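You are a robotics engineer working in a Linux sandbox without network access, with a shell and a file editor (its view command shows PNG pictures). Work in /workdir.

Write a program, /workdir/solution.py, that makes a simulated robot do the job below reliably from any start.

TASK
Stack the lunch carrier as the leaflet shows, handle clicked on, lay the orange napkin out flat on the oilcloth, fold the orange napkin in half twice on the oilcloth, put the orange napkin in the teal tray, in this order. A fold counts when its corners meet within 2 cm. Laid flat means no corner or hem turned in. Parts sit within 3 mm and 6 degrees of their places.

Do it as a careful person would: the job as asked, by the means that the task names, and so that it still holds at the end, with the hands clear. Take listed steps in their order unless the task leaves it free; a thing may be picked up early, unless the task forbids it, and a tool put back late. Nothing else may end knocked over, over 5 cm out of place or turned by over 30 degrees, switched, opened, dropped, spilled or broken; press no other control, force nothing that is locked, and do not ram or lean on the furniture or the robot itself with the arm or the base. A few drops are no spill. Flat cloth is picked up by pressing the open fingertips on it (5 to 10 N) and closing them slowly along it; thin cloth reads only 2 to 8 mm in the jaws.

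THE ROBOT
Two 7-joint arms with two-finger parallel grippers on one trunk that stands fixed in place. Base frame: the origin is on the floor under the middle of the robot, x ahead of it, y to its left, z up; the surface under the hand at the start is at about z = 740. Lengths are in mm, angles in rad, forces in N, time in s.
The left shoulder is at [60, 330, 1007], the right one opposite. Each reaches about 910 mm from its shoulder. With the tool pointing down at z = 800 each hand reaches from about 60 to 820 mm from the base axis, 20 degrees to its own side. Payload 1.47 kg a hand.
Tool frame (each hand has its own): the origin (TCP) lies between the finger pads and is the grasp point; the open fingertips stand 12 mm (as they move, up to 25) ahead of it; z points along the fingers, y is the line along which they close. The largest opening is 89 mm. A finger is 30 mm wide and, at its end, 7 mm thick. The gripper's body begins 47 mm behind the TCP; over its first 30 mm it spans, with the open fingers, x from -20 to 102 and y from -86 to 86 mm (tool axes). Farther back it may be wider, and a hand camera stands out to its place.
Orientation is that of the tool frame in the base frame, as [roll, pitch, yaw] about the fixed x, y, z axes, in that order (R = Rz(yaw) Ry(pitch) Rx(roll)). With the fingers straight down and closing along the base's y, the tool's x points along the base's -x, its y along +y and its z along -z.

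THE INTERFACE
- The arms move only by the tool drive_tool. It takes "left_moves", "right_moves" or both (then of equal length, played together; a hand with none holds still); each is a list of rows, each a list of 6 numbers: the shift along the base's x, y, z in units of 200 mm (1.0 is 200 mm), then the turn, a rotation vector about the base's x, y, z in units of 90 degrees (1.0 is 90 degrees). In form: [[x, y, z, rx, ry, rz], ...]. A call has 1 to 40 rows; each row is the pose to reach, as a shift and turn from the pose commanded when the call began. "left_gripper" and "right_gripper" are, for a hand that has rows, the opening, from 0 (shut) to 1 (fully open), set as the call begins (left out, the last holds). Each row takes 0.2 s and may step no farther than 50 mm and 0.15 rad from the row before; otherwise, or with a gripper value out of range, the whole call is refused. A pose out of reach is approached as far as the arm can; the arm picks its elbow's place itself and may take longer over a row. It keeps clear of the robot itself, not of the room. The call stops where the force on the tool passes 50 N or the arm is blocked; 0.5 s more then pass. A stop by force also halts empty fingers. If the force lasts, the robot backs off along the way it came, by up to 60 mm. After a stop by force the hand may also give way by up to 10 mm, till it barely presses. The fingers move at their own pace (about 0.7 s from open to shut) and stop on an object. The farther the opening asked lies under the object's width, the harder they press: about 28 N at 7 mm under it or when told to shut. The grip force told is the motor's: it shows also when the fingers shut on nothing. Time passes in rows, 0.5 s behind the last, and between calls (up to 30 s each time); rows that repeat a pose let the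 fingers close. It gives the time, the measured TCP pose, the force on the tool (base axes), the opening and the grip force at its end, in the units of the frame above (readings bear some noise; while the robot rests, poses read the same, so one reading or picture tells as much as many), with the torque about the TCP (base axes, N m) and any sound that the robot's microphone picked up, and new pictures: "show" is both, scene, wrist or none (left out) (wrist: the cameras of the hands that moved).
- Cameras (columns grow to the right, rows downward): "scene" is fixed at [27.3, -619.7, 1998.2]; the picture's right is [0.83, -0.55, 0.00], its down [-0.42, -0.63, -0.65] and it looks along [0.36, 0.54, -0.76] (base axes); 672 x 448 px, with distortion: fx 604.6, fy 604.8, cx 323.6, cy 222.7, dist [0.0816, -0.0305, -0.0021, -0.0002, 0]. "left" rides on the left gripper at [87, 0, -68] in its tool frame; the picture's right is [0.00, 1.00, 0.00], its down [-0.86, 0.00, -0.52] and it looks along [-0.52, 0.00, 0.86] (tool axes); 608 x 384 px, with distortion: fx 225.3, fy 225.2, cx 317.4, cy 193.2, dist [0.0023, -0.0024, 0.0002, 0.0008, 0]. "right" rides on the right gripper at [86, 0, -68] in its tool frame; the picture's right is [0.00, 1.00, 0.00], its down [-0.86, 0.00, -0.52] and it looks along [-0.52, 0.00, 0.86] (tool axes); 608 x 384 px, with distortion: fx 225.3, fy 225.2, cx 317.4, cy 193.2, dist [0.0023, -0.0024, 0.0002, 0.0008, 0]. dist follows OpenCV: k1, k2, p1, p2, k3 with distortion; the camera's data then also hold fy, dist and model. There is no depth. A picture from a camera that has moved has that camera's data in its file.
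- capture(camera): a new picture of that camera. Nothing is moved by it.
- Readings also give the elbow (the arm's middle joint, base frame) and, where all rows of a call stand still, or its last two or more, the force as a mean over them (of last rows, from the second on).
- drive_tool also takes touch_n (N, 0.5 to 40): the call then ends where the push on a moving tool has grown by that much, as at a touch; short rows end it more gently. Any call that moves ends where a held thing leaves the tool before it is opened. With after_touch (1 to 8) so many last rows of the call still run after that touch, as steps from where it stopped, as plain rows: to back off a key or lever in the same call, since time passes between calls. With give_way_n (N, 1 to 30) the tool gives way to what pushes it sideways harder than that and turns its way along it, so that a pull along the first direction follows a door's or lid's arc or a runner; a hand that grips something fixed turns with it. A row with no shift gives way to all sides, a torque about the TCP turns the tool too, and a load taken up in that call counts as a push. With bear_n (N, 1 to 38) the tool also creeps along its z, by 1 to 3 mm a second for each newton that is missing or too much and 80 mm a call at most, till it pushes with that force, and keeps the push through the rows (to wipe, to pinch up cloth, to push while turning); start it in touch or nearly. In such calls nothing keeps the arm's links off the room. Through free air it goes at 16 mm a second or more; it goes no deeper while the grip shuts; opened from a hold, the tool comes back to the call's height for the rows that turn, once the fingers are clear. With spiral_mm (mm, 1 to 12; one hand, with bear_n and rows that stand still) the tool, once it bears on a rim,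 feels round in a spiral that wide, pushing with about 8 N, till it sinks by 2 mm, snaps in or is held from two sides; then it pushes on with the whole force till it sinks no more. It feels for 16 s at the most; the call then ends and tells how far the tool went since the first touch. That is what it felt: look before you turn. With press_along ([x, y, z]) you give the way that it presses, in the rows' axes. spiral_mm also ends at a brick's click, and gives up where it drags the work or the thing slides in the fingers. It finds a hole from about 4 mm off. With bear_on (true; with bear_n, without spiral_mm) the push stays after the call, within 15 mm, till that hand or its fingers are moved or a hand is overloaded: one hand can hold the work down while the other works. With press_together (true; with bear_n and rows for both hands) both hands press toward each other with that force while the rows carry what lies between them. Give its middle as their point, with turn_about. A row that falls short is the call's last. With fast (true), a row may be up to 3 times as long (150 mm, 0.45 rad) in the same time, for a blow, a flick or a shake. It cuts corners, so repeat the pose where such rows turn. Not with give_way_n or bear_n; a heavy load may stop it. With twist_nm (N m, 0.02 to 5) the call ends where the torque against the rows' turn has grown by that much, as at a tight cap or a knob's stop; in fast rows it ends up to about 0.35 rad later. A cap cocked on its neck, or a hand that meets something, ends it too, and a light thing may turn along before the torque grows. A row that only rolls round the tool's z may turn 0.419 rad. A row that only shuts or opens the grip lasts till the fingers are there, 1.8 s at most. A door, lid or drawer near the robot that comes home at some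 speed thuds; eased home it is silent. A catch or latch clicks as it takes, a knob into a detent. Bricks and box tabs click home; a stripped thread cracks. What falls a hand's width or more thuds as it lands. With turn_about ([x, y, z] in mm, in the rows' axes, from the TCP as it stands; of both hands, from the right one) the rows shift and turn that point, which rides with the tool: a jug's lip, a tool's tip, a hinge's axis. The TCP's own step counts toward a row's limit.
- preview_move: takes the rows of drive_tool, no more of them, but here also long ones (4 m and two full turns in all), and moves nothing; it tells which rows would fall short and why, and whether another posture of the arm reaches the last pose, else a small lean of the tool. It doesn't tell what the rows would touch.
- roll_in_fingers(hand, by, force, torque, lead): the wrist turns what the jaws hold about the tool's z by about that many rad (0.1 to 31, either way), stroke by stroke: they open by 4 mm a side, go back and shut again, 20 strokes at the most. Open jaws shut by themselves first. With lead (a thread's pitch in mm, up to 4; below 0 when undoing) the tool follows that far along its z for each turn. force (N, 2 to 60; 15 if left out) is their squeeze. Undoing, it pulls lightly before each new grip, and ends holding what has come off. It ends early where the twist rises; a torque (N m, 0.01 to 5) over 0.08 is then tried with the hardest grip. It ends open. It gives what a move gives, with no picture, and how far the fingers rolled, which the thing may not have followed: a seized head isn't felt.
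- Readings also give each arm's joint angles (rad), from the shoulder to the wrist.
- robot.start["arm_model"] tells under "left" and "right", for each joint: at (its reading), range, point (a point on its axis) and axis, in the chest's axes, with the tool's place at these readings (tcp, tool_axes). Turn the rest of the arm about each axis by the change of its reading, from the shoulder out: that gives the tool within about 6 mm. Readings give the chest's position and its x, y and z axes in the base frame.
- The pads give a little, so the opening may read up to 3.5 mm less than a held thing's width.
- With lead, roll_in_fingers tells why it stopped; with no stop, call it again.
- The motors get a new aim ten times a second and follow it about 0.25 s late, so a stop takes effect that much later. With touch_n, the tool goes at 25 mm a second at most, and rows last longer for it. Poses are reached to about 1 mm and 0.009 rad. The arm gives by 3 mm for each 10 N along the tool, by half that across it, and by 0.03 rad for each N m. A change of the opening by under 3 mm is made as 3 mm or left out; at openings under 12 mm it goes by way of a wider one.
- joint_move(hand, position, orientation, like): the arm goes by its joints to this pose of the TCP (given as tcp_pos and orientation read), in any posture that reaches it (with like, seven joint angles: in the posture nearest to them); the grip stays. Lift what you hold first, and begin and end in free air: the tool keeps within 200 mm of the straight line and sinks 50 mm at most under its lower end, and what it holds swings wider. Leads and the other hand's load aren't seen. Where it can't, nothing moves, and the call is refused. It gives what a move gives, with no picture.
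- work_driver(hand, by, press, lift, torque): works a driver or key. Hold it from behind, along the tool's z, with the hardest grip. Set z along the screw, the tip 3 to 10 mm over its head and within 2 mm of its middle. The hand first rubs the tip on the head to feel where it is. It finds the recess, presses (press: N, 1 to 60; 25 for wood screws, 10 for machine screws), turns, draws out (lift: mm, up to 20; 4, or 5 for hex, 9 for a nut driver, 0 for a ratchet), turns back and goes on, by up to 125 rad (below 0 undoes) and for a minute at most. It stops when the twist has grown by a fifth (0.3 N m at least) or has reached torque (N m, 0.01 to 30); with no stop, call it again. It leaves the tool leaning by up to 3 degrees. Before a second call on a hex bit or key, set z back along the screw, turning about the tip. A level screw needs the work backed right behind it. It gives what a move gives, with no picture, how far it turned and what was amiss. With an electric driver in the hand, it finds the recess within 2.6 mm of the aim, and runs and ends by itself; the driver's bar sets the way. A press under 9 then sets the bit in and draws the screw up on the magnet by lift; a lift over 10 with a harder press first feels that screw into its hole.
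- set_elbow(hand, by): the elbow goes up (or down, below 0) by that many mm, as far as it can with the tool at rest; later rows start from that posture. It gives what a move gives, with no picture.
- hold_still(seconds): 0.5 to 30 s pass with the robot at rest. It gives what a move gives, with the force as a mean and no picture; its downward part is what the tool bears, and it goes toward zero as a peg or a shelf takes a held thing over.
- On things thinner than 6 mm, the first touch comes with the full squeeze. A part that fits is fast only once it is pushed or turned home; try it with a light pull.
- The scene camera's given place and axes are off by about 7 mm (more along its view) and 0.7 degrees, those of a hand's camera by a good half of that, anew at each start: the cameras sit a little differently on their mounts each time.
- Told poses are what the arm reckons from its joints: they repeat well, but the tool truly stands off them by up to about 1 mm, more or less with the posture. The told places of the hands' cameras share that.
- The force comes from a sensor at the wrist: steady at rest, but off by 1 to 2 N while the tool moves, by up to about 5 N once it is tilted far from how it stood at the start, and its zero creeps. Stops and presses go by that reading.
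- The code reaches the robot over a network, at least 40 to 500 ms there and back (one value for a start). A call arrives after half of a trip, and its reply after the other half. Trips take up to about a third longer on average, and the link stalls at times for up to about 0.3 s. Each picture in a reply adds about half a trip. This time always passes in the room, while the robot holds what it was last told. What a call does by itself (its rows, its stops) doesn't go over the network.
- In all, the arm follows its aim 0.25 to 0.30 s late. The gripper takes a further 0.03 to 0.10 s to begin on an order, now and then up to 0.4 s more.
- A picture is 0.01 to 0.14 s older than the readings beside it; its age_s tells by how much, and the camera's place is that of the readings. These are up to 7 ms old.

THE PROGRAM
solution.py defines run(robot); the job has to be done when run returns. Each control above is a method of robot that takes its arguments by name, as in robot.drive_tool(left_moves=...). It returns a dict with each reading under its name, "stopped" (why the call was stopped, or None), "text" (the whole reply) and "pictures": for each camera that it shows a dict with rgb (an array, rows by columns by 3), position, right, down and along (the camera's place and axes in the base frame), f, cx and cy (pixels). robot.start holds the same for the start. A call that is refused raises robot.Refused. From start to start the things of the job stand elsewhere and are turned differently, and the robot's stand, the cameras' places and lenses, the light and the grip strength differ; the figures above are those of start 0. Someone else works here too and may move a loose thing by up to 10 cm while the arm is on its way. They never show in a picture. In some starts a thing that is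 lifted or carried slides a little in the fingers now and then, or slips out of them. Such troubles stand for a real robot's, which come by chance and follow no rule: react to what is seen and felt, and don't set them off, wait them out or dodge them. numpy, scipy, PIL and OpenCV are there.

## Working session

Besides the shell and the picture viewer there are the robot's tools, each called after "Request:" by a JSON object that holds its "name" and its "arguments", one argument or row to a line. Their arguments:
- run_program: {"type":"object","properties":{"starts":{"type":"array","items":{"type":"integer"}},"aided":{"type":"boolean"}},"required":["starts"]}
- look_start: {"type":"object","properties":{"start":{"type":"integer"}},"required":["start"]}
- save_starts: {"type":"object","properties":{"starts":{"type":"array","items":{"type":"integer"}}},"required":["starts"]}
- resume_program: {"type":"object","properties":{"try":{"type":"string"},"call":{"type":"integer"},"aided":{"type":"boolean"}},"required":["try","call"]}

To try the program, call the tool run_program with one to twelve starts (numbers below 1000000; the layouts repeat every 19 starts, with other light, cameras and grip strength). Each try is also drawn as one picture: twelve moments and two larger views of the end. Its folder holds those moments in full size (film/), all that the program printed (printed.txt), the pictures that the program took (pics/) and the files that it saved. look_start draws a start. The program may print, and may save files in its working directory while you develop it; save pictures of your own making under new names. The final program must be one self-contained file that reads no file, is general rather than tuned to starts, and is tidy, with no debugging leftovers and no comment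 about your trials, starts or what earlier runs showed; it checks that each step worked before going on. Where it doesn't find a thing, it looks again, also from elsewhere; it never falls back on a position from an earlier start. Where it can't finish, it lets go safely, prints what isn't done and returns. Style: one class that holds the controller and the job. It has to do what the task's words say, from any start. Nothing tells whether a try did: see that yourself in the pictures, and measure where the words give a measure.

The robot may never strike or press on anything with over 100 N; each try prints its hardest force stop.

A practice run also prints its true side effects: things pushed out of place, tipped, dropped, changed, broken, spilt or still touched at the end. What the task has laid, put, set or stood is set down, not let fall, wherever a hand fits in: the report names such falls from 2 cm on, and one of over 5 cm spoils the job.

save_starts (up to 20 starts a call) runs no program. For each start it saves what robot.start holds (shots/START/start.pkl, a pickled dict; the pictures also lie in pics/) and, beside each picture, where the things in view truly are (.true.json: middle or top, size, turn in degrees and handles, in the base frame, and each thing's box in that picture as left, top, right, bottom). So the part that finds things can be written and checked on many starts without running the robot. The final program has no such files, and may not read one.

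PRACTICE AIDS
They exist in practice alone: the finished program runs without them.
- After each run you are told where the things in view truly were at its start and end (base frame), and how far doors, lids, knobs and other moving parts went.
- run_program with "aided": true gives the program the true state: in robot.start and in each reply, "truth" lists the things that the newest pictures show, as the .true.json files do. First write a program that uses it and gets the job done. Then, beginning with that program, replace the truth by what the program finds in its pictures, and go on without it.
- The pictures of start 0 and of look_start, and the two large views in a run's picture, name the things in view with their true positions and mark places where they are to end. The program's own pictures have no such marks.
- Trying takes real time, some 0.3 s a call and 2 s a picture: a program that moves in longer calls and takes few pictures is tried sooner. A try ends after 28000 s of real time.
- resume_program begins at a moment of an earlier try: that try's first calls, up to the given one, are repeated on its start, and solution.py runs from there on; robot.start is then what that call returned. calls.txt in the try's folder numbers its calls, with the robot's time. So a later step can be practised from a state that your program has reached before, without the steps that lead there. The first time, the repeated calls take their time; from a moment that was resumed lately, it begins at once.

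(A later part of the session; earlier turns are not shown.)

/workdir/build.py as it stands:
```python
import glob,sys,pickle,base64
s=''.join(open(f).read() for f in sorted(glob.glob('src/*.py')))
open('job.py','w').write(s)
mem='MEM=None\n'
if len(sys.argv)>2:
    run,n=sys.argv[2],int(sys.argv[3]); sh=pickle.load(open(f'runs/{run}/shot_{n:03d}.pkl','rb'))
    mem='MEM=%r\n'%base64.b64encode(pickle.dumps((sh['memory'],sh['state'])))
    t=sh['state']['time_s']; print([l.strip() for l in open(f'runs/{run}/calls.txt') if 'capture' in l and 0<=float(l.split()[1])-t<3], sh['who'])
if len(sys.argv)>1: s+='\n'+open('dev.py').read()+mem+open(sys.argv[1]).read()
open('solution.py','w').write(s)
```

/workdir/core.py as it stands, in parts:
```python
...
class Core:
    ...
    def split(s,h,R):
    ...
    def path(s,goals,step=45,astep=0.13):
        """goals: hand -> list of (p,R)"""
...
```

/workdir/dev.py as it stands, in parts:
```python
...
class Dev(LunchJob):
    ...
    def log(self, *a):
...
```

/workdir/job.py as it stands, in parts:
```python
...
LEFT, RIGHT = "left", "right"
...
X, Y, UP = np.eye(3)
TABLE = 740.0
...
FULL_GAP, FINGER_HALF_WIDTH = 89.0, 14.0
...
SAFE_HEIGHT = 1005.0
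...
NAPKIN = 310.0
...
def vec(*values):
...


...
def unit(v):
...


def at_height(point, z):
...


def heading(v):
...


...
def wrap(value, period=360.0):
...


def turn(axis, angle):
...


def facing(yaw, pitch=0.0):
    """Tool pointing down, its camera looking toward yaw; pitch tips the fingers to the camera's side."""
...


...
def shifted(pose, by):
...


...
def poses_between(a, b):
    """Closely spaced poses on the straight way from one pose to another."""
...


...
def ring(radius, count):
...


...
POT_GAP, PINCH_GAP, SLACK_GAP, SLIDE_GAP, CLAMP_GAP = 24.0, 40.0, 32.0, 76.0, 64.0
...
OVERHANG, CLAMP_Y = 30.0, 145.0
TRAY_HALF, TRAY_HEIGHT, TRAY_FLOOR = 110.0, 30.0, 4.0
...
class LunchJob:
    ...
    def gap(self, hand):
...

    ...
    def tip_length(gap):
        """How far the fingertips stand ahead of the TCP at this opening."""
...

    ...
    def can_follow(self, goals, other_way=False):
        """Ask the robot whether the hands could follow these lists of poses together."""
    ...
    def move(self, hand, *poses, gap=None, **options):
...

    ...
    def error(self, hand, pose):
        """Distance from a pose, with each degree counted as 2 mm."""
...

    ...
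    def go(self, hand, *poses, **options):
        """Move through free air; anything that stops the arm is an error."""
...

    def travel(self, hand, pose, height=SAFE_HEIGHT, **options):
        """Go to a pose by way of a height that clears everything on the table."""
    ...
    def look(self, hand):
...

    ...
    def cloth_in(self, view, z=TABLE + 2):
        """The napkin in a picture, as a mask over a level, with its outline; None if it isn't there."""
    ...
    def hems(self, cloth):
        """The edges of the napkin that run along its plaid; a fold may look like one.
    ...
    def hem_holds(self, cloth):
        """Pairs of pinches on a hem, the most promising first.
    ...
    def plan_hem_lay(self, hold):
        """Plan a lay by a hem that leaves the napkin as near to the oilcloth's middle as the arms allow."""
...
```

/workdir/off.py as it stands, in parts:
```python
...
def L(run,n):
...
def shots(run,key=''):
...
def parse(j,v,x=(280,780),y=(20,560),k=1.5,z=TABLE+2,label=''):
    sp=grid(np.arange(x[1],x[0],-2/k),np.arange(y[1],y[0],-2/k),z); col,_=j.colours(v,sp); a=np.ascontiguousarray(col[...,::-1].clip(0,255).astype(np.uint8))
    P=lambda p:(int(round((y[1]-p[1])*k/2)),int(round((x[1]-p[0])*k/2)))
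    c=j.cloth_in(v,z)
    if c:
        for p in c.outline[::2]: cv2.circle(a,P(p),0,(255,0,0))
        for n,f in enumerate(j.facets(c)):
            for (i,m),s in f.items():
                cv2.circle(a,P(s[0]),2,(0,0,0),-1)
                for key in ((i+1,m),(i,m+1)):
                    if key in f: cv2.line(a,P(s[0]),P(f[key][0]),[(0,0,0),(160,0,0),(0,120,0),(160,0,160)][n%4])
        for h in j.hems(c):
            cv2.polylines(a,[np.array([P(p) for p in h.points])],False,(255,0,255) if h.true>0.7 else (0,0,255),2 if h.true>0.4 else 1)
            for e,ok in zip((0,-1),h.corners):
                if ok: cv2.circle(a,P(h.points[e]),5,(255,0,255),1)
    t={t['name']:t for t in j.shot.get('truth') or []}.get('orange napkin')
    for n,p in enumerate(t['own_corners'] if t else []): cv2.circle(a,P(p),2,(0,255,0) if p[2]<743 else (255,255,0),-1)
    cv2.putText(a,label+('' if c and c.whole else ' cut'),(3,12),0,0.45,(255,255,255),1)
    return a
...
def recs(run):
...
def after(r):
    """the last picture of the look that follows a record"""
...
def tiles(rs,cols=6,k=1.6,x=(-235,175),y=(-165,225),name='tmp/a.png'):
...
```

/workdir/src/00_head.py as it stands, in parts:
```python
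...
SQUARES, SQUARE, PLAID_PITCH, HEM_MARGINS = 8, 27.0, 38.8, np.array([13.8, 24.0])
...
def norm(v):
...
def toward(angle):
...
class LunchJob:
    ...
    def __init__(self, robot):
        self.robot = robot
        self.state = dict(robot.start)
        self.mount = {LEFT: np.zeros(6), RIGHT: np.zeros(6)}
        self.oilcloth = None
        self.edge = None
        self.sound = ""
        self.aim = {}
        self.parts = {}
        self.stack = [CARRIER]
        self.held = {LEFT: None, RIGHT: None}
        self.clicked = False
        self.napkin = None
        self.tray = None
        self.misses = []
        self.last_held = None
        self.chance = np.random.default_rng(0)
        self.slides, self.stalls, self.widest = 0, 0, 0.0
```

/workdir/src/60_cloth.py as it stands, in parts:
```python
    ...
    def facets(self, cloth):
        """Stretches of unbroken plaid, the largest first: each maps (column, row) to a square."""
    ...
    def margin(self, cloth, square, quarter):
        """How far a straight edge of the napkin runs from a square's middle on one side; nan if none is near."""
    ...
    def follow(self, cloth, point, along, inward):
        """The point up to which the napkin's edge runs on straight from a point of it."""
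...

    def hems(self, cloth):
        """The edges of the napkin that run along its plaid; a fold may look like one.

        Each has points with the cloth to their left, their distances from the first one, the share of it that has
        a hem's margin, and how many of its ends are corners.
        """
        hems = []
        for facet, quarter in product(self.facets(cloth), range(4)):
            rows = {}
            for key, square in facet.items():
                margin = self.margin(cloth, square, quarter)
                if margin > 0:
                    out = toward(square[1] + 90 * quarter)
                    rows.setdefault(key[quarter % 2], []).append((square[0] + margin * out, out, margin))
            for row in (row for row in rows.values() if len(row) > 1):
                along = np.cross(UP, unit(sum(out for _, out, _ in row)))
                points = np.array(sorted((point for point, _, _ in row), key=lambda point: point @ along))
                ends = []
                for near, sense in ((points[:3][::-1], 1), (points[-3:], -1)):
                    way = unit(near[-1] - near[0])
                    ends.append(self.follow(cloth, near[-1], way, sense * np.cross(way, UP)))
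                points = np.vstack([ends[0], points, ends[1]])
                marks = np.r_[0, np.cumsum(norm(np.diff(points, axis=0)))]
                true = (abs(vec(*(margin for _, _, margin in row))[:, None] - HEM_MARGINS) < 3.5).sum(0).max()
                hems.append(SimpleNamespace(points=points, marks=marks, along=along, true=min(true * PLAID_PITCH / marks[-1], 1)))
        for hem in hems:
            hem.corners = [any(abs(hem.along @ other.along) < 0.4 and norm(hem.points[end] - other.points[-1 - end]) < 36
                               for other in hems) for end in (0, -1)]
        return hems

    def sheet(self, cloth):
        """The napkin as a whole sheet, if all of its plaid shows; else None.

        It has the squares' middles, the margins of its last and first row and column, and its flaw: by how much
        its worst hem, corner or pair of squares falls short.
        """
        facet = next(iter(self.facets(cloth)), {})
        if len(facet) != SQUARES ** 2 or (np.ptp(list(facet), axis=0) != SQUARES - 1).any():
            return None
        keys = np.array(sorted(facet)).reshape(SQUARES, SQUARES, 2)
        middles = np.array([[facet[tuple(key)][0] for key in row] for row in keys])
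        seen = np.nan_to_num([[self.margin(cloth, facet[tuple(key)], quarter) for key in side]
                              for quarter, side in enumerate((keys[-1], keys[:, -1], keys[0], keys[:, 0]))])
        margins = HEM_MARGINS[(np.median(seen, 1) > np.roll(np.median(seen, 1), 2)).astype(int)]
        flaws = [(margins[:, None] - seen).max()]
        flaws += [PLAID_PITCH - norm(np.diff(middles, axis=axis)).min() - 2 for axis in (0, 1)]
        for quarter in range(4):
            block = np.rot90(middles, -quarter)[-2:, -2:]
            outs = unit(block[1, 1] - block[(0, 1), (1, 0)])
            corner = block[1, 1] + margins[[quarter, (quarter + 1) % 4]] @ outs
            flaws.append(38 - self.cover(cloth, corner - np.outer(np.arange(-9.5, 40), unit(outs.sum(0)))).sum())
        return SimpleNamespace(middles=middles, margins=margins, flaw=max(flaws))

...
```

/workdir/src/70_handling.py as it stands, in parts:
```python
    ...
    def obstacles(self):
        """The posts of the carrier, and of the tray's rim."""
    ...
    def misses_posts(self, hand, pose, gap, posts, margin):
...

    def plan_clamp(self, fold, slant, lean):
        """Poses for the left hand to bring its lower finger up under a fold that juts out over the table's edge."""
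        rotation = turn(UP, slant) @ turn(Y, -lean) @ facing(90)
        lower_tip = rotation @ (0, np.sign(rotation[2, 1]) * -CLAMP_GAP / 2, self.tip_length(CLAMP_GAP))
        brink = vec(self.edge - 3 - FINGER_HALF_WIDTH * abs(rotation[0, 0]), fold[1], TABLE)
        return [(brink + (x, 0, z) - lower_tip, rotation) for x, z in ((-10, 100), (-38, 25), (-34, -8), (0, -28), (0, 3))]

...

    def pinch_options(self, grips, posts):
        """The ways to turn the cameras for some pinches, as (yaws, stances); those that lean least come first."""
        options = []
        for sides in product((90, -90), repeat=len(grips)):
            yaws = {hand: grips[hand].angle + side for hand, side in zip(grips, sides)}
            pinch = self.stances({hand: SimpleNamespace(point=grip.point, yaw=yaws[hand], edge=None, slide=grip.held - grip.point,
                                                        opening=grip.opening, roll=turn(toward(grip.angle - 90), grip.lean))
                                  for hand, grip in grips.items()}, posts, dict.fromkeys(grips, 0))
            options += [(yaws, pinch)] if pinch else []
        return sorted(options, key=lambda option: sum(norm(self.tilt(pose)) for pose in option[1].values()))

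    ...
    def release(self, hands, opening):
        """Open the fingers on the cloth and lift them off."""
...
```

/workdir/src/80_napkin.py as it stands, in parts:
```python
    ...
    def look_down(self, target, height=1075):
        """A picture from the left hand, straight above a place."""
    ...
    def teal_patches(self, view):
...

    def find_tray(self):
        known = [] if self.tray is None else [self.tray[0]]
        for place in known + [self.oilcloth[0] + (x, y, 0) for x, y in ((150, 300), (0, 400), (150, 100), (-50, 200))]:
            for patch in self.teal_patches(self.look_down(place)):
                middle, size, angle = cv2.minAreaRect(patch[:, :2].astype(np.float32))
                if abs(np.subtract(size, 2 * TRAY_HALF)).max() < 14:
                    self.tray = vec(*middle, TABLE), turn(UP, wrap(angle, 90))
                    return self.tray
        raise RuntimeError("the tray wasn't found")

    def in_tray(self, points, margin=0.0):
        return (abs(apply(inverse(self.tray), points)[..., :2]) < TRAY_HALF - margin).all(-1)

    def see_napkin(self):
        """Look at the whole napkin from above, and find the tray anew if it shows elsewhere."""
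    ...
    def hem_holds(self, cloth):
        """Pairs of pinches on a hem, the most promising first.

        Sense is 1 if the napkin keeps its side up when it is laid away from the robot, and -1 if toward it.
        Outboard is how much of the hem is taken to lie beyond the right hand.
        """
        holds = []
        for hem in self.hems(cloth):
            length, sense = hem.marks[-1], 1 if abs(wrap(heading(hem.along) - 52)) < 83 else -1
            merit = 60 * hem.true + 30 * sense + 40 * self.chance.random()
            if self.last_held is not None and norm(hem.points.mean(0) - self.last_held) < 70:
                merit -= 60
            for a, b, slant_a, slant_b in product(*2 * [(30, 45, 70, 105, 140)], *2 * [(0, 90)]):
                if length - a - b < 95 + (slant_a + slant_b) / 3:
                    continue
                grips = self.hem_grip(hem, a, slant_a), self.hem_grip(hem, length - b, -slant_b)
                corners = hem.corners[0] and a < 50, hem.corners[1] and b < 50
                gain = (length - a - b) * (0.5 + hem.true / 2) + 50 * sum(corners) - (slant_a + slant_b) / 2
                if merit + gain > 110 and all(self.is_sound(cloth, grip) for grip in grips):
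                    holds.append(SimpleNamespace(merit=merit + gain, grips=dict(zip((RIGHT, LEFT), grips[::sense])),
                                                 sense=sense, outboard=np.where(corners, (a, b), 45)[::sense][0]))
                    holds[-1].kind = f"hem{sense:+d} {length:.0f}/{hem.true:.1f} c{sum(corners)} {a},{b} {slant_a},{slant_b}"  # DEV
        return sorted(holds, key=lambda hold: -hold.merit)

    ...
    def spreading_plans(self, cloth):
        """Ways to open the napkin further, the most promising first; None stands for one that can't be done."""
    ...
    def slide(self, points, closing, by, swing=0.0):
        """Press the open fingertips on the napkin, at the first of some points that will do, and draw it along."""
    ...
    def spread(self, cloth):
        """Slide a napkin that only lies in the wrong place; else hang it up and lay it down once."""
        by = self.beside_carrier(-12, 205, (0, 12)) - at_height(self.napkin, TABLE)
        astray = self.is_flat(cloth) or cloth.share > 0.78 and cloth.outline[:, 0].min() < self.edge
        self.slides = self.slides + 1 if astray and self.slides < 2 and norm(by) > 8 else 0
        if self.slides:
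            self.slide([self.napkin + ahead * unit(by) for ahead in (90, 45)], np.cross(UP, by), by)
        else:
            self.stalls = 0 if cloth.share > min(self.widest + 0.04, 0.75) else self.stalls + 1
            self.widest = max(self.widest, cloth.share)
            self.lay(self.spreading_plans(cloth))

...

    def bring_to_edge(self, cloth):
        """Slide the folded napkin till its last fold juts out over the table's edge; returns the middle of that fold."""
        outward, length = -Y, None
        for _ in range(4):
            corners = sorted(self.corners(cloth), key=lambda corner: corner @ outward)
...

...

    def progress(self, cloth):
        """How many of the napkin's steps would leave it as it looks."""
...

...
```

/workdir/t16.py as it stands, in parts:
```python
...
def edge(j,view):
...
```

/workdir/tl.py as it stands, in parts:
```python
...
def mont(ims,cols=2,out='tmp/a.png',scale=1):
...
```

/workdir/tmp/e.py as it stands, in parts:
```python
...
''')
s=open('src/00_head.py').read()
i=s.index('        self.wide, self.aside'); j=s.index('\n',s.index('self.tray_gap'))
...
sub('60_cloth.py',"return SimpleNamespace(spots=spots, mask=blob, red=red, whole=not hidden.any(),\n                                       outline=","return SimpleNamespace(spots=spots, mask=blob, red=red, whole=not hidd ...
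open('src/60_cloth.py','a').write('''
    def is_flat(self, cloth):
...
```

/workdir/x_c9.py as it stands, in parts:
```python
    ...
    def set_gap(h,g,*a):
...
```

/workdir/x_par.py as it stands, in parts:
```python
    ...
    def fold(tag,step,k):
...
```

```bash
cd /workdir; python - <<'E'
s=open('src/70_handling.py').read()
a=s.index("    def plan_clamp("); b=s.index("    def pinch_options(")
s=s[:a]+'''    def is_free(self, poses, gap):
        """Whether the left hand can go on through some poses, and stays off the carrier and the tray."""
        posts = self.obstacles()
        return (all(self.misses_posts(LEFT, pose, gap, posts, 2) for a, b in zip(poses, poses[1:]) for pose in poses_between(a, b))
                and self.can_follow({LEFT: poses}))

    @staticmethod
    def leaning(ahead, lean):
        """Tool that points down and ahead, with one finger under the other and its camera on the right."""
        return turn(UP, ahead) @ turn(Y, -lean) @ facing(90)

    def plan_clamp(self, fold):
        """Poses for the left hand to bring its lower finger up under a fold that juts out over the table's edge."""
        for lean, slant in product((55, 50, 45, 40), (15, 30, 0)):
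            rotation = self.leaning(slant, lean)
            lower_tip = rotation @ (0, -np.sign(rotation[2, 1]) * CLAMP_GAP / 2, self.tip_length(CLAMP_GAP))
            brink = vec(self.edge - 3 - FINGER_HALF_WIDTH * abs(rotation[0, 0]), fold[1], TABLE)
            poses = [(brink + (x, 0, z) - lower_tip, rotation) for x, z in ((-10, 100), (-38, 25), (-34, -8), (0, -28), (0, 3))]
            if self.is_free(poses, CLAMP_GAP):
                return poses, slant
        raise RuntimeError("the left hand can't get at the napkin's fold")

    def plan_tray_lay(self, slant):
        """Poses that draw the hanging napkin's lower end over the tray's far rim, lay it down, and back off."""
        def pose(far, rise, steeper):
            rotation = self.leaning(heading(along) + 0.7 * slant, lean + steeper)
            tips = self.tray[0] + (far + OVERHANG + 2 - NAPKIN / 4) * along + (TRAY_FLOOR + rise) * UP
            return tips - self.tip_length(0) * rotation[:, 2], rotation

        sides = sorted(ring(1, 4) @ self.tray[1].T, key=lambda side: -side @ X)
        for along, lean, far in product(sides[:3], (30, 20), (165, 135)):
            poses = [pose(*step) for step in ((far, 200, 18), (far, 148, 18), (0, 17, 0), (-24, 50, 0), (-40, 120, 0))]
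            if self.is_free(poses[:3], 0) and self.is_free(poses[2:], PINCH_GAP + 4):
                return poses
        raise RuntimeError("the left hand can't get at the tray")

'''+s[b:]
open('src/70_handling.py','w').write(s)

s=open('src/80_napkin.py').read()
a=s.index('    def find_tray(self'); b=s.index('    def in_tray(self')
s=s[:a]+'''    def spot_tray(self, view):
        """Take the tray's place from a picture; returns whether all of its rim shows."""
        for patch in self.teal_patches(view):
            middle, size, angle = cv2.minAreaRect(patch[:, :2].astype(np.float32))
            if abs(np.subtract(size, 2 * TRAY_HALF)).max() < 14:
                self.tray = vec(*middle, TABLE), turn(UP, wrap(angle, 90))
                return True
        return False

    def find_tray(self):
        places = [self.oilcloth[0] + (x, y, 0) for x, y in ((150, 300), (0, 400), (150, 100), (-50, 200))]
        if not any(self.spot_tray(self.look_down(place)) for place in ([self.tray[0]] if self.tray else []) + places):
            raise RuntimeError("the tray wasn't found")

'''+s[b:]
a=s.index('    def bring_to_edge(self'); b=s.index('    def progress(self')
s=s[:a]+'''    def clamp(self, fold):
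        """Take the jutting fold by its faces and lift it; returns how far the hand is turned from it, or None."""
        self.travel(LEFT, (at_height(fold + 90 * X, SAFE_HEIGHT), facing(105)), gap=CLAMP_GAP)
        poses, slant = self.plan_clamp(fold)
        self.go(LEFT, *poses[:2])
        if not self.move(LEFT, *poses[2:], step=10, rest=1) and self.error(LEFT, poses[-1]) < 5:
            self.set_gap(LEFT, 0, 4)
        held = 2.8 < self.gap(LEFT) < 14
        if held:
            self.go(LEFT, shifted(poses[-1], (25, 0, 70)), (at_height(fold + 80 * X, TABLE + 225), self.leaning(slant, 20)), step=30)
        else:
            self.set_gap(LEFT, CLAMP_GAP, 3)
            self.go(LEFT, *poses[1::-1], step=20)
        return slant if held else None

    def lay_in_tray(self, slant):
        """Carry the hanging napkin to the tray, look where that stands now, and lay the napkin in it."""
        start = self.pose(LEFT)
        beside = vec(start[0][0] + 40, self.tray[0][1] - 150, SAFE_HEIGHT), start[1]
        try:
            self.go(LEFT, beside, (at_height(self.tray[0] - 130 * X, SAFE_HEIGHT), start[1]), step=35, rest=2)
            if not self.spot_tray(self.look(LEFT)):
                self.find_tray()
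            poses = self.plan_tray_lay(slant)
        except RuntimeError:
            self.napkin = at_height(beside[0], TABLE)
            self.move(LEFT, beside, *[(self.napkin + (x, 0, z), start[1]) for x, z in ((90, 0, 160)[::2], (-30, 45))], step=25)
            self.release([LEFT], PINCH_GAP)
            raise
        self.napkin = self.tray[0]
        try:
            self.go(LEFT, *poses[:2], step=30, rest=3)
            self.move(LEFT, poses[2], step=15, touch_n=4)
        finally:
            self.set_gap(LEFT, PINCH_GAP + 4, 3)
            self.move(LEFT, *[shifted(self.pose(LEFT), pose[0] - poses[2][0]) for pose in poses[3:]], step=15)

    def put_in_tray(self, cloth):
        """Slide the folded napkin till its last fold juts out over the table's edge, and take it to the tray by that."""
        outward, length = -Y, None
        for _ in range(6):
            corners = sorted(self.corners(cloth), key=lambda corner: corner @ outward)
            back, across = (corners[0] + corners[1]) / 2, unit(corners[1] - corners[0])
            outward = unit(outward - (outward @ across) * across)
            length = length or ((corners[2] + corners[3]) / 2 - back) @ outward
            middle, swing = back + length / 2 * outward, wrap(180 - heading(outward))
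            by = vec(self.edge - OVERHANG + length / 2, CLAMP_Y, TABLE) - middle
            if abs(by[0]) > 6 or abs(by[1]) > 20 or abs(swing) > 8:
                self.slide([middle], across, by, swing)
            elif (slant := self.clamp(back + length * outward)) is not None:
                return self.lay_in_tray(slant)
            outward, cloth = -X, self.see_napkin()
            if not 0.15 < cloth.share < 0.3:
                break
        raise RuntimeError("the folded napkin couldn't be taken up")

'''+s[b:]
s=s.replace("((90, 0, 160)[::2], (-30, 45))","((90, 160), (-30, 45))")
open('src/80_napkin.py','w').write(s)
E
cat > t18.py <<'E'
from off import *
import time
for r,n in (('054_start41',None),('055_start41',None),('056_start41',None),('061_start41',None),('065_start41',9)):
    n=n or shots(r,'see_napkin')[-1]
    j,v=L(r,n); j.can_follow=lambda *a:True; j.kind=''; c=j.cloth_in(v); j.stalls=3; j.misses=[]
    t=time.time(); res=[bool(p) for p in islice(j.spreading_plans(c),6)]; print(r,n,c.share,res,time.time()-t)
E
python t18.py; python build.py x_c9.py 048_start41 45
```

```text
054_start41 13 0.28998959417273673 [False, False, True, True, True, False] 0.21586298942565918
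055_start41 13 0.31363163371488034 [False, False, False, True, False, False] 0.39621686935424805
056_start41 13 0.2948595213319459 [False, True, False, True, True, False] 0.22387409210205078
061_start41 7 0.3263267429760666 [True, False, False, False, False, True] 0.34056520462036133
065_start41 9 0.2503642039542144 [False, False, True, True, True, False] 0.2597203254699707
['289 493.3 s capture'] see_napkin/look_down/look_at
```

Request:
{"name": "resume_program", "arguments": {
  "try": "048_start41",
  "call": 289,
  "aided": true
}}

```text
start 41: the program ran to its end; ended at 605 s after 64 calls; force stops 0; side effects: none; picture: runs/066_start41/film.png
truly, at the start (base frame, mm): lunch carrier middle [553.0, 26.0, 835.0], turned -94.0 degrees; red lunch pot middle [391.0, 54.0, 767.0], turned -91.0 degrees; yellow lunch pot middle [702.0, 20.0, 767.0], turned -90.0 degrees; carrier lid middle [470.0, -132.0, 754.0], turned -90.0 degrees; lunch spoon middle [637.0, -163.0, 746.0], turned 90.0 degrees; carrier handle middle [678.0, -116.0, 755.0], turned 4.0 degrees; orange napkin middle [420.0, 675.0, 764.0], its own corners [[457.0, 668.0, 740.0], [424.0, 562.0, 741.0], [458.0, 679.0, 787.0], [386.0, 810.0, 743.0]], 20% lying open; oilcloth top [540.0, 320.0, 740.0], turned -90.0 degrees; lunch tray top [690.0, 640.0, 744.0], turned -90.0 degrees; red stave middle [568.0, -267.0, 814.0], turned -90.0 degrees; blue stave middle [614.0, -267.0, 814.0], turned -90.0 degrees; teal tray middle [690.0, 640.0, 755.0], turned -90.0 degrees; white stave middle [660.0, -267.0, 814.0], turned -90.0 degrees; blue stave middle [568.0, -345.0, 814.0], turned -90.0 degrees
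truly, at the end (base frame, mm): lunch carrier middle [552.0, 26.0, 835.0], turned -95.0 degrees; red lunch pot middle [569.0, 26.0, 815.0], turned -95.0 degrees; yellow lunch pot middle [570.0, 26.0, 863.0], turned -95.0 degrees; carrier lid middle [571.0, 26.0, 898.0], turned 15.0 degrees; lunch spoon middle [489.0, 31.0, 819.0], turned -95.0 degrees; carrier handle middle [569.0, 25.0, 932.0], turned 85.0 degrees; orange napkin middle [694.0, 642.0, 747.0], its own corners [[768.0, 718.0, 748.0], [772.0, 704.0, 745.0], [776.0, 709.0, 745.0], [772.0, 717.0, 745.0]], 26% lying open; oilcloth top [540.0, 320.0, 740.0], turned -90.0 degrees; lunch tray top [690.0, 640.0, 744.0], turned -90.0 degrees; white stave middle [568.0, -423.0, 814.0], turned -90.0 degrees; blue stave middle [568.0, -345.0, 814.0], turned -90.0 degrees; tension hoop middle [444.0, -333.0, 748.0], turned -60.0 degrees; drum base middle [544.0, -595.0, 840.0], turned -90.0 degrees; blue stave middle [660.0, -423.0, 814.0], turned -90.0 degrees; red stave middle [568.0, -267.0, 814.0], turned -90.0 degrees; red stave middle [660.0, -345.0, 814.0], turned -90.0 degrees
edge 300.9854762842991
('[[-73,160,9],[-74,165,2],[-79,162,2],[-76,161,1]]', 757.0, 0.27, 48.4)
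slid [-189.9 -256.3    0. ] -87 [[122,221,9],[127,222,2],[124,226,2],[123,223,1]] 756.0 0.27 80.1
before 0 [[122,222,9],[127,222,2],[124,227,2],[123,223,1]] 764.0 0.26 64.1
after 0 [[126,222,8],[129,223,2],[126,227,2],[125,224,1]] 786.0 0.24 3.6
before 44.0 [[79,78,8],[83,77,5],[87,69,5],[83,64,5]] 792.0 0.24 3.6
after 44.0 [[79,78,8],[83,77,5],[87,69,5],[83,64,5]] 767.0 0.26 43.7
[[79,78,8],[83,77,5],[87,69,5],[83,64,5]] 759.0 0.26 43.7 [690.0, 640.0, 744.0]
4
```

```bash
cd /workdir; cp -r src bak/src_066; python - <<E
from off import *
rs=recs('048_start42')
for r in rs: print(r['tag'],r['kind'],r['note'],r['open'])
tiles(rs[2:20],cols=6,k=1.5)
E
```

```text
1 single l3.5/0 0.29
2 pair 160 r7.6/0 l2.7/1 0.35
3 hem-1-20 162/0.7 c1 30,30 0,0 r1.6/15 l2.7/9 0.55
4 hem-1-20 243/0.8 c1 30,30 0,0 r1.9/15 l1.9/15 0.88
5 hem+1-20 297/1.0 c1 70,30 90,0 r3.5/45 l1.9/0 0.8
6 hem-1-20 270/0.9 c2 30,30 0,0 r2.7/0 l1.9/0 0.86
7 hem+1-62 313/1.0 c1 70,30 90,0 r3.5/45 l1.9/0 0.84
8 hem-1-20 268/0.9 c2 30,30 0,0 r4.9/0 l1.9/5 0.83
9 hem+1-78 278/0.7 c2 30,30 90,0 r1.9/46 l1.9/1 0.84
10 slide  0.84
11 hem-1-20 278/1.0 c2 30,30 0,0 r3.5/0 l1.9/0 0.89
12 hem+1-20 302/1.0 c1 45,30 90,0 r2.7/40 l1.9/0 0.89
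13 hem-1-20 282/1.0 c2 30,30 0,0 r1.9/0 l2.4/0 0.87
14 hem+1-78 275/1.0 c2 30,30 90,0 r2.4/35 l1.9/1 0.84
15 slide  0.87
16 hem-1-20 277/1.0 c2 30,30 0,0 r1.9/0 l1.9/0 0.86
17 hem-1-20 279/1.0 c2 30,30 0,0 r2.7/0 l1.9/0 0.87
18 hem+1-20 274/1.0 c1 30,30 90,0 r1.9/45 l1.9/0 0.86
19 hem-1-20 283/1.0 c2 30,30 0,0 r4.1/0 l1.9/1 0.88
20 hem+1-20 268/1.0 c1 30,30 90,0 r2.7/45 l1.9/0 0.83
21 hem-1-20 284/1.0 c2 30,30 0,0 r2.7/0 l1.9/0 0.88
22 hem+1-20 272/1.0 c1 30,30 90,0 r1.9/45 l2.4/0 0.91
23 hem-1-20 315/1.0 c2 30,30 0,0 r2.7/0 l1.9/0 0.97
```

View /workdir/tmp/a.png

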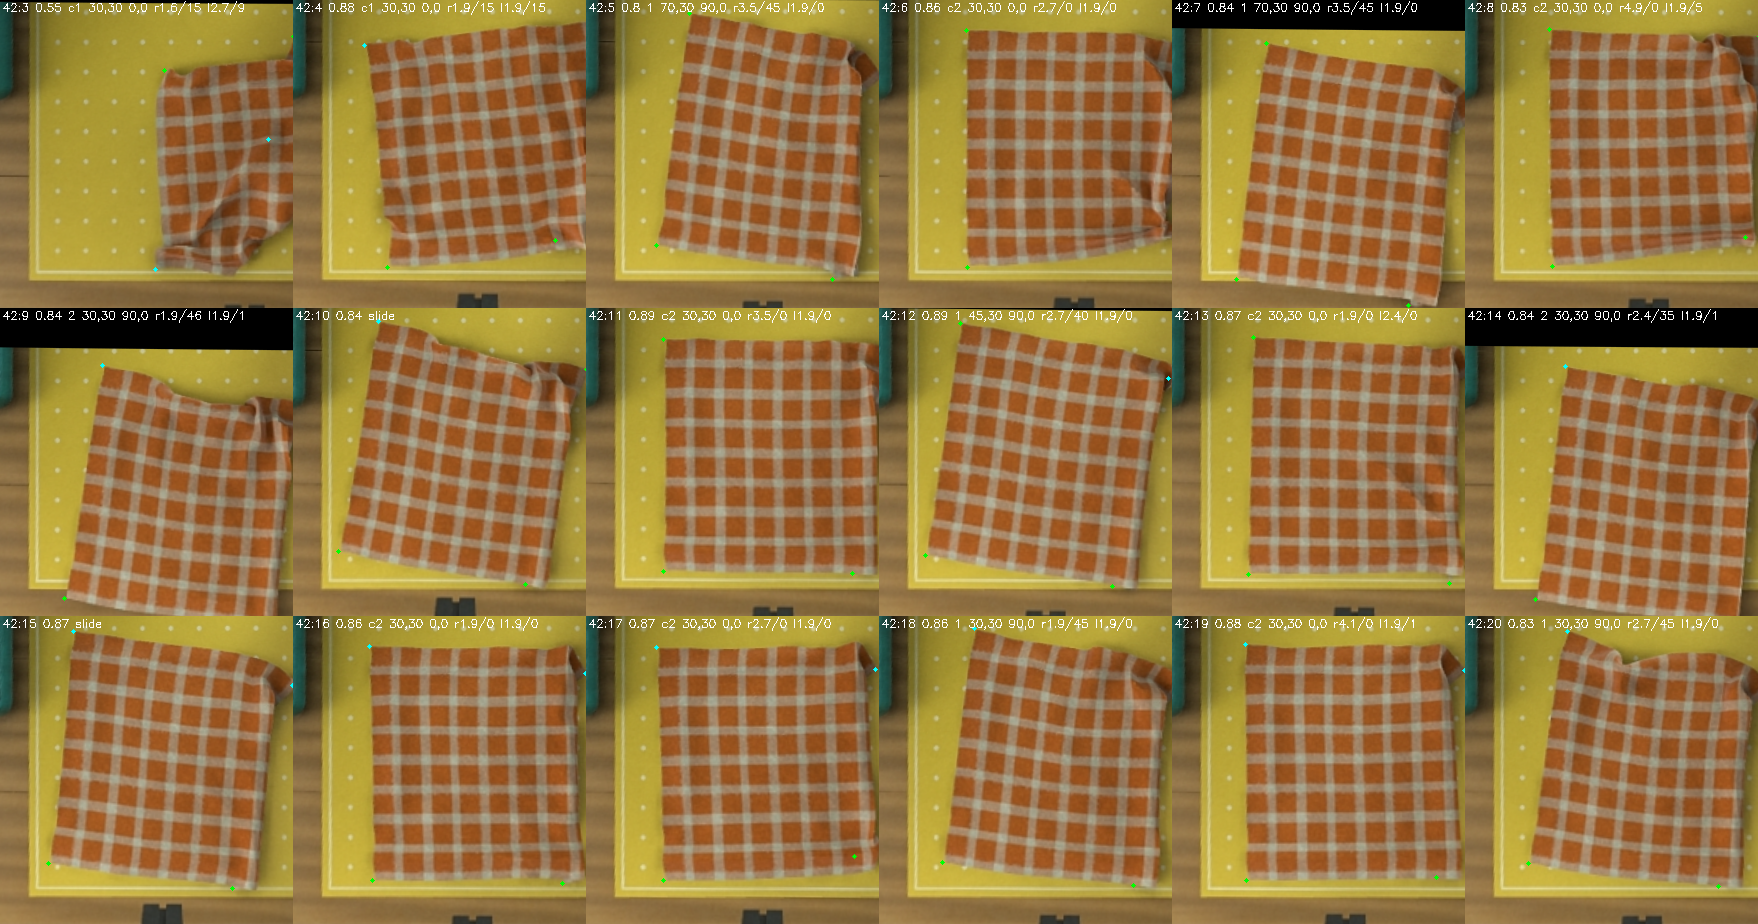

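```bash
cd /workdir; python - <<E
from off import *
for d in sorted(glob.glob('runs/04[4-8]_*')):
    r=d[5:]
    if not os.path.exists(d+'/log.txt') or r=='048_start42': continue
    rs=recs(r)
    if not rs: continue
    out=[]
    for x in rs[:14]:
        k=x['kind'].split()
        s=k[0][:6] if k[0][:3]!='hem' else f"{k[0][3]}{k[1].split('/')[0]}{k[2]}({k[3]}{'s' if k[4]!='0,0' else ''})"
        out.append(f"{s}{'!' if '!' in x['note'] else ''}:{x['open']*100:.0f}")
        if x['open']>=0.99: break
    print(r[:3],r[9:],*out)
E
```

```text
048 38 single:42 +243c1(30,30):46 +269c1(30,30):59 -238c1(30,30):76 -314c2(30,30):92 +286c2(30,30):89 slide:89 +285c2(30,30):89 +313c2(30,30):97 slide:98 single!:23 single!:23 single!:23 single!:23
048 39 single:36 pair:33 +208c0(30,30):31 pair:42 +264c0(30,30):86 slide:90 +309c2(30,30):93 slide:97 +306c2(30,30):93 slide:99
048 40 single:25 single:29 pair:42 -207c1(30,30):77 +305c2(30,30):97 slide:99
048 41 single:41 +241c0(30,30):57 -295c1(30,30):97 +304c2(30,30):91 slide:98 single:25 single:29 pair!:26 pair:69 pair!:69 pair:69 +219c1(30,30):65 single:31 pair:38
048 43 single:20 single!:21 single:25 single:29 pair:36 -253c1(30,30):41 +181c1(30,30):63 +314c2(30,30):94 slide:97 -156c2(30,30):35 pair:65 single:37 -275c0(30,30):48 +214c1(30,30):85
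048 44 single:53 +267c1(30,30):63 -315c2(30,30):94 +300c2(30,30):96 +307c2(30,30):93 +314c2(30,30):100
048 46 single:36 +220c1(30,30):46 -179c1(30,30):64 -310c2(30,30):99
048 47 single:24 single:41 +317c0(30,45):91 slide:97 single:29 pair:30 pair:28 pair:68 -259c1(30,30s):76 +280c2(30,30s):88 -266c2(30,30):89 -310c2(30,30s):93 -305c2(30,30):95 +296c2(30,30s):89
048 48 single:46 +174c0(30,30):47 -169c1(30,30)!:49 pair!:50 single!:50 pair:60 -307c2(30,30):95
048 49 single:18 single:30 single:30 -196c1(30,30):63 +312c2(45,30s):95 +286c2(30,30):95 +311c2(30,30):97 slide:98 single!:21 single!:21 single!:21 single!:21 single!:21 single!:21
```

```bash
cd /workdir; cat > t19.py <<'E'
from off import *
import time
ims=[]
for run,tags in (('048_start42',('4','6','11','13','16')),('048_start47',('10','11','12','13','14'))):
  for r in recs(run):
    if r['tag'] in tags:
        n=after(r); j,v=L(run,n); j.can_follow=lambda *a:True; j.kind='hem+1 x'; c=j.cloth_in(v); O=j.oilcloth[0]
        ims.append(parse(j,v,x=(O[0]-240,O[0]+200),y=(O[1]-230,O[1]+230),k=1.5,label=f"{run[9:]}:{r['tag']}"))
        print(run[9:],r['tag'],[(round(heading(h.along)),round(h.marks[-1]),round(h.true,1),sum(h.corners)) for h in j.hems(c)])
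        seen=set()
        for h in j.hem_holds(c):
            key=h.kind.split(' c')[0]
            if key in seen: continue
            if j.pinch_options({RIGHT:h.grips[RIGHT]},j.obstacles()) and j.plan_hem_lay(h): seen.add(key); print('     ',h.kind,round(h.merit))
        tags=[t for t in tags if t!=r['tag']]
mont(ims,5)
E
time python t19.py
```

```text
42 4 [(97, 297, 1, 2), (-175, 300, 1, 2), (-83, 267, 1, 1), (6, 219, np.float64(0.7), 1)]
      hem-1 300/1.0 c2 30,30 0,90 348
      hem+1 297/1.0 c1 70,30 90,0 324
      hem+1 219/0.7 c1 45,30 0,0 262
      hem-1 267/1.0 c1 30,30 0,0 238
42 6 [(85, 313, np.float64(1.0), 2), (-179, 313, np.float64(0.9), 2), (-87, 222, np.float64(0.5), 1), (-11, 241, np.float64(0.2), 1)]
      hem-1 313/0.9 c2 30,30 0,90 337
      hem+1 313/1.0 c1 70,30 90,0 329
      hem-1 222/0.5 c1 30,30 0,0 149
42 11 [(88, 302, 1, 1), (-179, 308, 1, 2), (-91, 280, np.float64(1.0), 2), (0, 229, np.float64(0.0), 1)]
      hem+1 302/1.0 c1 45,30 90,0 360
      hem-1 308/1.0 c2 30,30 0,90 338
      hem-1 280/1.0 c2 30,30 0,0 320
      hem+1 229/0.0 c1 30,30 0,0 167
42 13 [(87, 275, np.float64(1.0), 2), (180, 312, np.float64(1.0), 2), (-92, 282, np.float64(0.8), 2), (-2, 303, np.float64(0.1), 2)]
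      hem+1 275/1.0 c2 30,30 90,0 389
      hem-1 312/1.0 c2 30,30 0,90 348
      hem+1 303/0.1 c2 30,30 0,0 309
      hem-1 282/0.8 c2 30,30 0,0 273
42 16 [(89, 270, 1, 1), (-178, 310, 1, 2), (-90, 279, np.float64(1.0), 2), (0, 270, np.float64(0.0), 1)]
      hem-1 310/1.0 c2 30,30 0,90 342
      hem-1 279/1.0 c2 30,30 0,0 320
      hem+1 270/1.0 c1 30,30 90,0 318
      hem+1 270/0.0 c1 30,30 0,0 218
47 10 [(86, 235, np.float64(0.3), 1), (167, 241, np.float64(1.0), 1), (-100, 315, np.float64(1.0), 2), (-6, 312, np.float64(1.0), 2)]
      hem+1 312/1.0 c2 30,30 90,0 397
      hem-1 315/1.0 c2 30,30 0,0 385
      hem+1 235/0.3 c1 45,30 90,0 120
47 11 [(86, 300, 1, 2), (173, 306, np.float64(0.9), 2), (-94, 312, np.float64(0.5), 2), (-2, 313, np.float64(1.0), 2)]
      hem+1 313/1.0 c2 45,30 90,90 341
      hem+1 300/1.0 c2 45,30 90,0 333
47 12 [(84, 307, 1, 2), (173, 299, np.float64(0.9), 2), (-96, 301, 1, 2), (-6, 306, 1, 2)]
      hem+1 306/1.0 c2 30,30 0,0 441
      hem-1 301/1.0 c2 30,30 0,0 410
47 13 [(83, 265, np.float64(0.6), 1), (178, 289, np.float64(0.9), 1), (-2, 267, np.float64(0.9), 0)]
      hem+1 267/0.9 c0 45,30 90,0 226
      hem+1 265/0.6 c1 30,30 90,0 191
47 14 [(87, 158, np.float64(0.7), 1), (178, 311, np.float64(1.0), 2), (-92, 303, 1, 2), (-3, 287, np.float64(0.9), 1)]
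      hem-1 303/1.0 c2 30,30 0,0 382
      hem+1 287/0.9 c1 30,30 90,0 343
real	0m53.716s
user	0m53.575s
sys	0m0.282s
```

View /workdir/tmp/a.png

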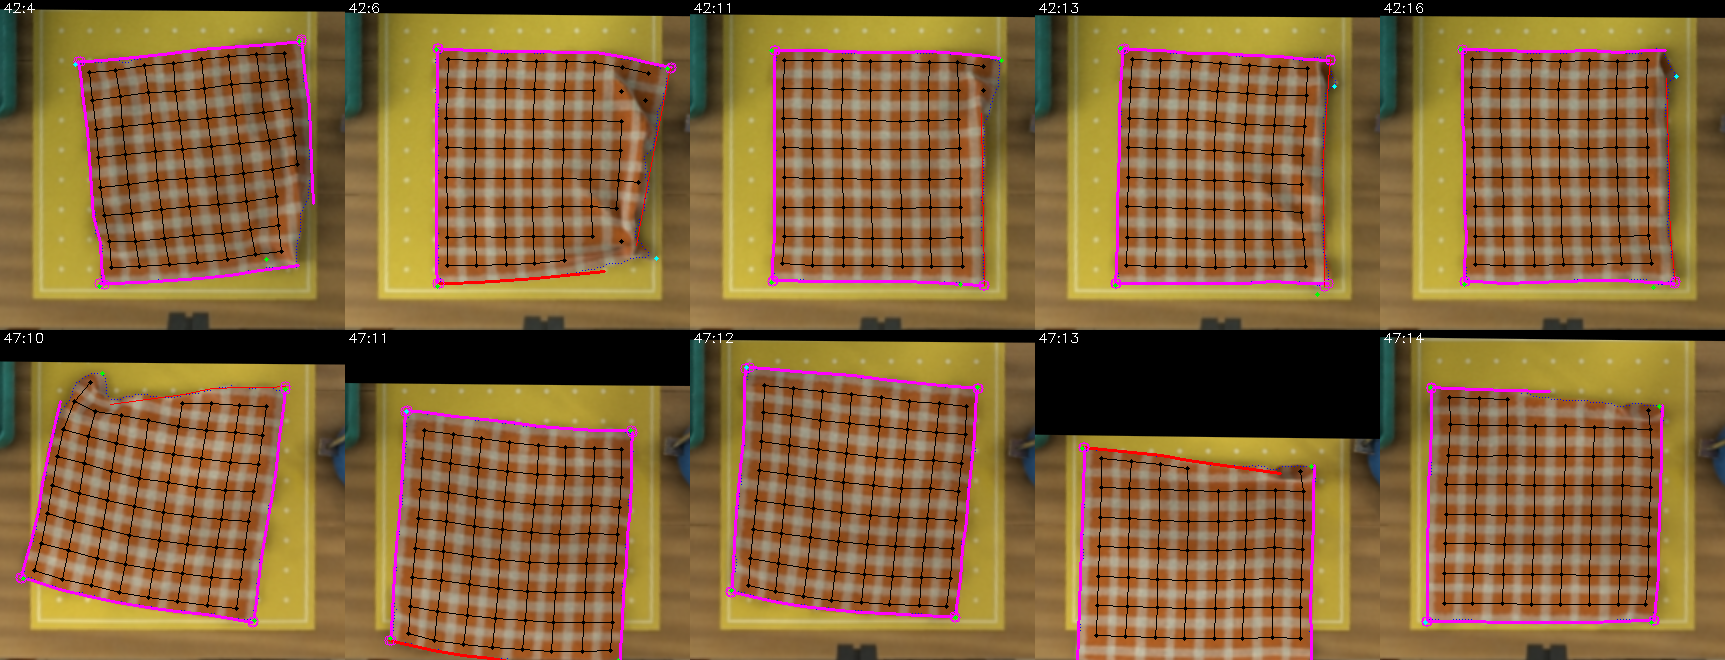

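```bash
cd /workdir; python - <<'E'
s=open('src/60_cloth.py').read()
a=s.index("    def hems(self"); b=s.index("    def sheet(self")
s=s[:a]+'''    def hems(self, cloth):
        """The edges of the napkin that run along its plaid; a fold may look like one.

        Each has points with the cloth to their left, their distances from the first one, the share of it that has
        a hem's margin, and for each end how much it looks like one of the napkin's own corners, from 0 to 1.
        """
        hems = []
        for facet, quarter in product(self.facets(cloth), range(4)):
            rows = {}
            for key, square in facet.items():
                if self.margin(cloth, square, quarter) > 0:
                    rows.setdefault(key[quarter % 2], []).append(square)
            hems += [self.hem_along(cloth, row, quarter) for row in rows.values() if len(row) > 1]
        for hem, end in product(hems, (0, -1)):
            if not any(abs(hem.along @ other.along) < 0.4 and norm(hem.points[end] - other.points[-1 - end]) < 36
                       for other in hems):
                hem.corners[end] = 0.0
        return hems

    def hem_along(self, cloth, row, quarter):
        """The edge that runs past a row of squares, on one side of them."""
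        along = np.cross(UP, unit(sum(toward(square[1] + 90 * quarter) for square in row)))
        row = sorted(row, key=lambda square: square[0] @ along)
        margins = vec(*(self.margin(cloth, square, quarter) for square in row))
        points = np.array([square[0] + margin * toward(square[1] + 90 * quarter) for square, margin in zip(row, margins)])
        true = max(abs(margins - HEM_MARGINS[:, None]) < 3.5, key=sum)
        ends, corners = [], []
        for end, near, sense in ((0, points[:3][::-1], 1), (-1, points[-3:], -1)):
            way = unit(near[-1] - near[0])
            ends.append(self.follow(cloth, near[-1], way, sense * np.cross(way, UP)))
            sound = true[end] and (abs(self.margin(cloth, row[end], quarter - sense) - HEM_MARGINS) < 3.5).any()
            corners.append(1.0 if sound else 0.3)
        points = np.vstack([ends[0], points, ends[1]])
        marks = np.r_[0, np.cumsum(norm(np.diff(points, axis=0)))]
        return SimpleNamespace(points=points, marks=marks, along=along, corners=corners,
                               true=min(true.sum() * PLAID_PITCH / marks[-1], 1))

'''+s[b:]
open('src/60_cloth.py','w').write(s)
s=open('src/80_napkin.py').read()
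s=s.replace("merit = 60 * hem.true + 30 * sense + 40 * self.chance.random()","merit = 60 * hem.true + 30 * sense + min(40 + 15 * self.touches, 160) * (self.chance.random() - 0.5)")
s=s.replace("""                corners = hem.corners[0] and a < 50, hem.corners[1] and b < 50
                gain = (length - a - b) * (0.5 + hem.true / 2) + 50 * sum(corners) - (slant_a + slant_b) / 2
                if merit + gain > 110 and""","""                corners = hem.corners * (vec(a, b) < 50)
                gain = ((length - a - b) * (0.5 + hem.true / 2) + 50 * corners.sum() - (slant_a + slant_b) / 2
                        + 70 * (corners.min() == 1 and length > NAPKIN - 15))
                if merit + gain > 80 and""")
s=s.replace("c{sum(corners)} ","c{sum(corners):.1f} ")
s=s.replace("""            self.widest = max(self.widest, cloth.share)
""","""            self.touches = self.touches + 1 if cloth.share > 0.75 else 0
            self.widest = max(self.widest, cloth.share)
""")
open('src/80_napkin.py','w').write(s)
s=open('src/00_head.py').read()
s=s.replace("self.slides, self.stalls, self.widest = 0, 0, 0.0","self.slides, self.stalls, self.touches, self.widest = 0, 0, 0, 0.0")
open('src/00_head.py','w').write(s)
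E
sed -i 's/round(h.true,1),sum(h.corners))/round(float(h.true),1),*h.corners)/' t19.py; sed -i 's/if ok: cv2.circle(a,P(h.points\[e\]),5/if ok>0.5: cv2.circle(a,P(h.points[e]),5/' off.py; time python t19.py
```

```text
42 4 [(97, 297, 1.0, 1.0, 1.0), (-175, 300, 1.0, 1.0, 1.0), (-83, 267, 1.0, 1.0, 0.0), (6, 219, 0.7, 0.0, 1.0)]
      hem-1 300/1.0 c2.0 30,30 0,90 398
      hem+1 297/1.0 c1.0 70,30 90,0 304
      hem+1 219/0.7 c1.0 45,30 0,0 242
      hem-1 267/1.0 c1.0 30,30 0,0 218
42 6 [(85, 313, 1.0, 1.0, 0.3), (-179, 313, 0.9, 0.3, 1.0), (-87, 222, 0.5, 1.0, 0.0), (-11, 241, 0.2, 0.0, 0.3)]
      hem-1 313/0.9 c1.3 30,30 0,90 282
      hem+1 313/1.0 c0.3 70,30 90,0 274
      hem-1 222/0.5 c1.0 30,30 0,0 129
42 11 [(88, 302, 1.0, 0.0, 1.0), (-179, 308, 1.0, 1.0, 1.0), (-91, 280, 1.0, 1.0, 0.3), (0, 229, 0.0, 0.3, 0.0)]
      hem-1 308/1.0 c2.0 30,30 0,90 388
      hem+1 302/1.0 c1.0 45,30 90,0 340
      hem-1 280/1.0 c1.3 30,30 0,0 265
      hem+1 229/0.0 c0.3 30,30 0,0 112
42 13 [(87, 275, 1.0, 0.3, 1.0), (180, 312, 1.0, 1.0, 1.0), (-92, 282, 0.8, 1.0, 0.3), (-2, 303, 0.1, 0.3, 0.3)]
      hem-1 312/1.0 c2.0 30,30 0,90 398
      hem+1 275/1.0 c1.3 30,30 90,0 334
      hem+1 303/0.1 c0.6 30,30 0,0 219
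      hem-1 282/0.8 c1.3 30,30 0,0 218
42 16 [(89, 270, 1.0, 0.0, 1.0), (-178, 310, 1.0, 1.0, 1.0), (-90, 279, 1.0, 1.0, 0.3), (0, 270, 0.0, 0.3, 0.0)]
      hem-1 310/1.0 c2.0 30,30 0,90 392
      hem+1 270/1.0 c1.0 30,30 90,0 298
      hem-1 279/1.0 c1.3 30,30 0,0 265
      hem+1 270/0.0 c0.3 30,30 0,0 163
47 10 [(86, 235, 0.3, 1.0, 0.0), (167, 241, 1.0, 0.0, 1.0), (-100, 315, 1.0, 1.0, 1.0), (-6, 312, 1.0, 1.0, 1.0)]
      hem+1 312/1.0 c2.0 30,30 90,0 447
      hem-1 315/1.0 c2.0 30,30 0,0 435
      hem+1 235/0.3 c1.0 45,30 90,0 100
47 11 [(86, 300, 1.0, 1.0, 1.0), (173, 306, 0.9, 1.0, 1.0), (-94, 312, 0.5, 1.0, 0.3), (-2, 313, 1.0, 0.3, 1.0)]
      hem+1 300/1.0 c2.0 45,30 90,0 383
      hem+1 313/1.0 c1.3 45,30 90,90 286
47 12 [(84, 307, 1.0, 1.0, 1.0), (173, 299, 0.9, 1.0, 1.0), (-96, 301, 1.0, 1.0, 1.0), (-6, 306, 1.0, 1.0, 1.0)]
      hem+1 306/1.0 c2.0 30,30 0,0 491
      hem-1 301/1.0 c2.0 30,30 0,0 460
47 13 [(83, 265, 0.6, 0.0, 1.0), (178, 289, 0.9, 1.0, 0.0), (-2, 267, 0.9, 0.0, 0.0)]
      hem+1 267/0.9 c0.0 45,30 90,0 206
      hem+1 265/0.6 c1.0 30,30 90,0 171
47 14 [(87, 158, 0.7, 0.0, 1.0), (178, 311, 1.0, 1.0, 1.0), (-92, 303, 1.0, 1.0, 1.0), (-3, 287, 0.9, 1.0, 0.0)]
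      hem-1 303/1.0 c2.0 30,30 0,0 432
      hem+1 287/0.9 c1.0 30,30 90,0 323
real	0m53.382s
user	0m53.334s
sys	0m0.276s
```

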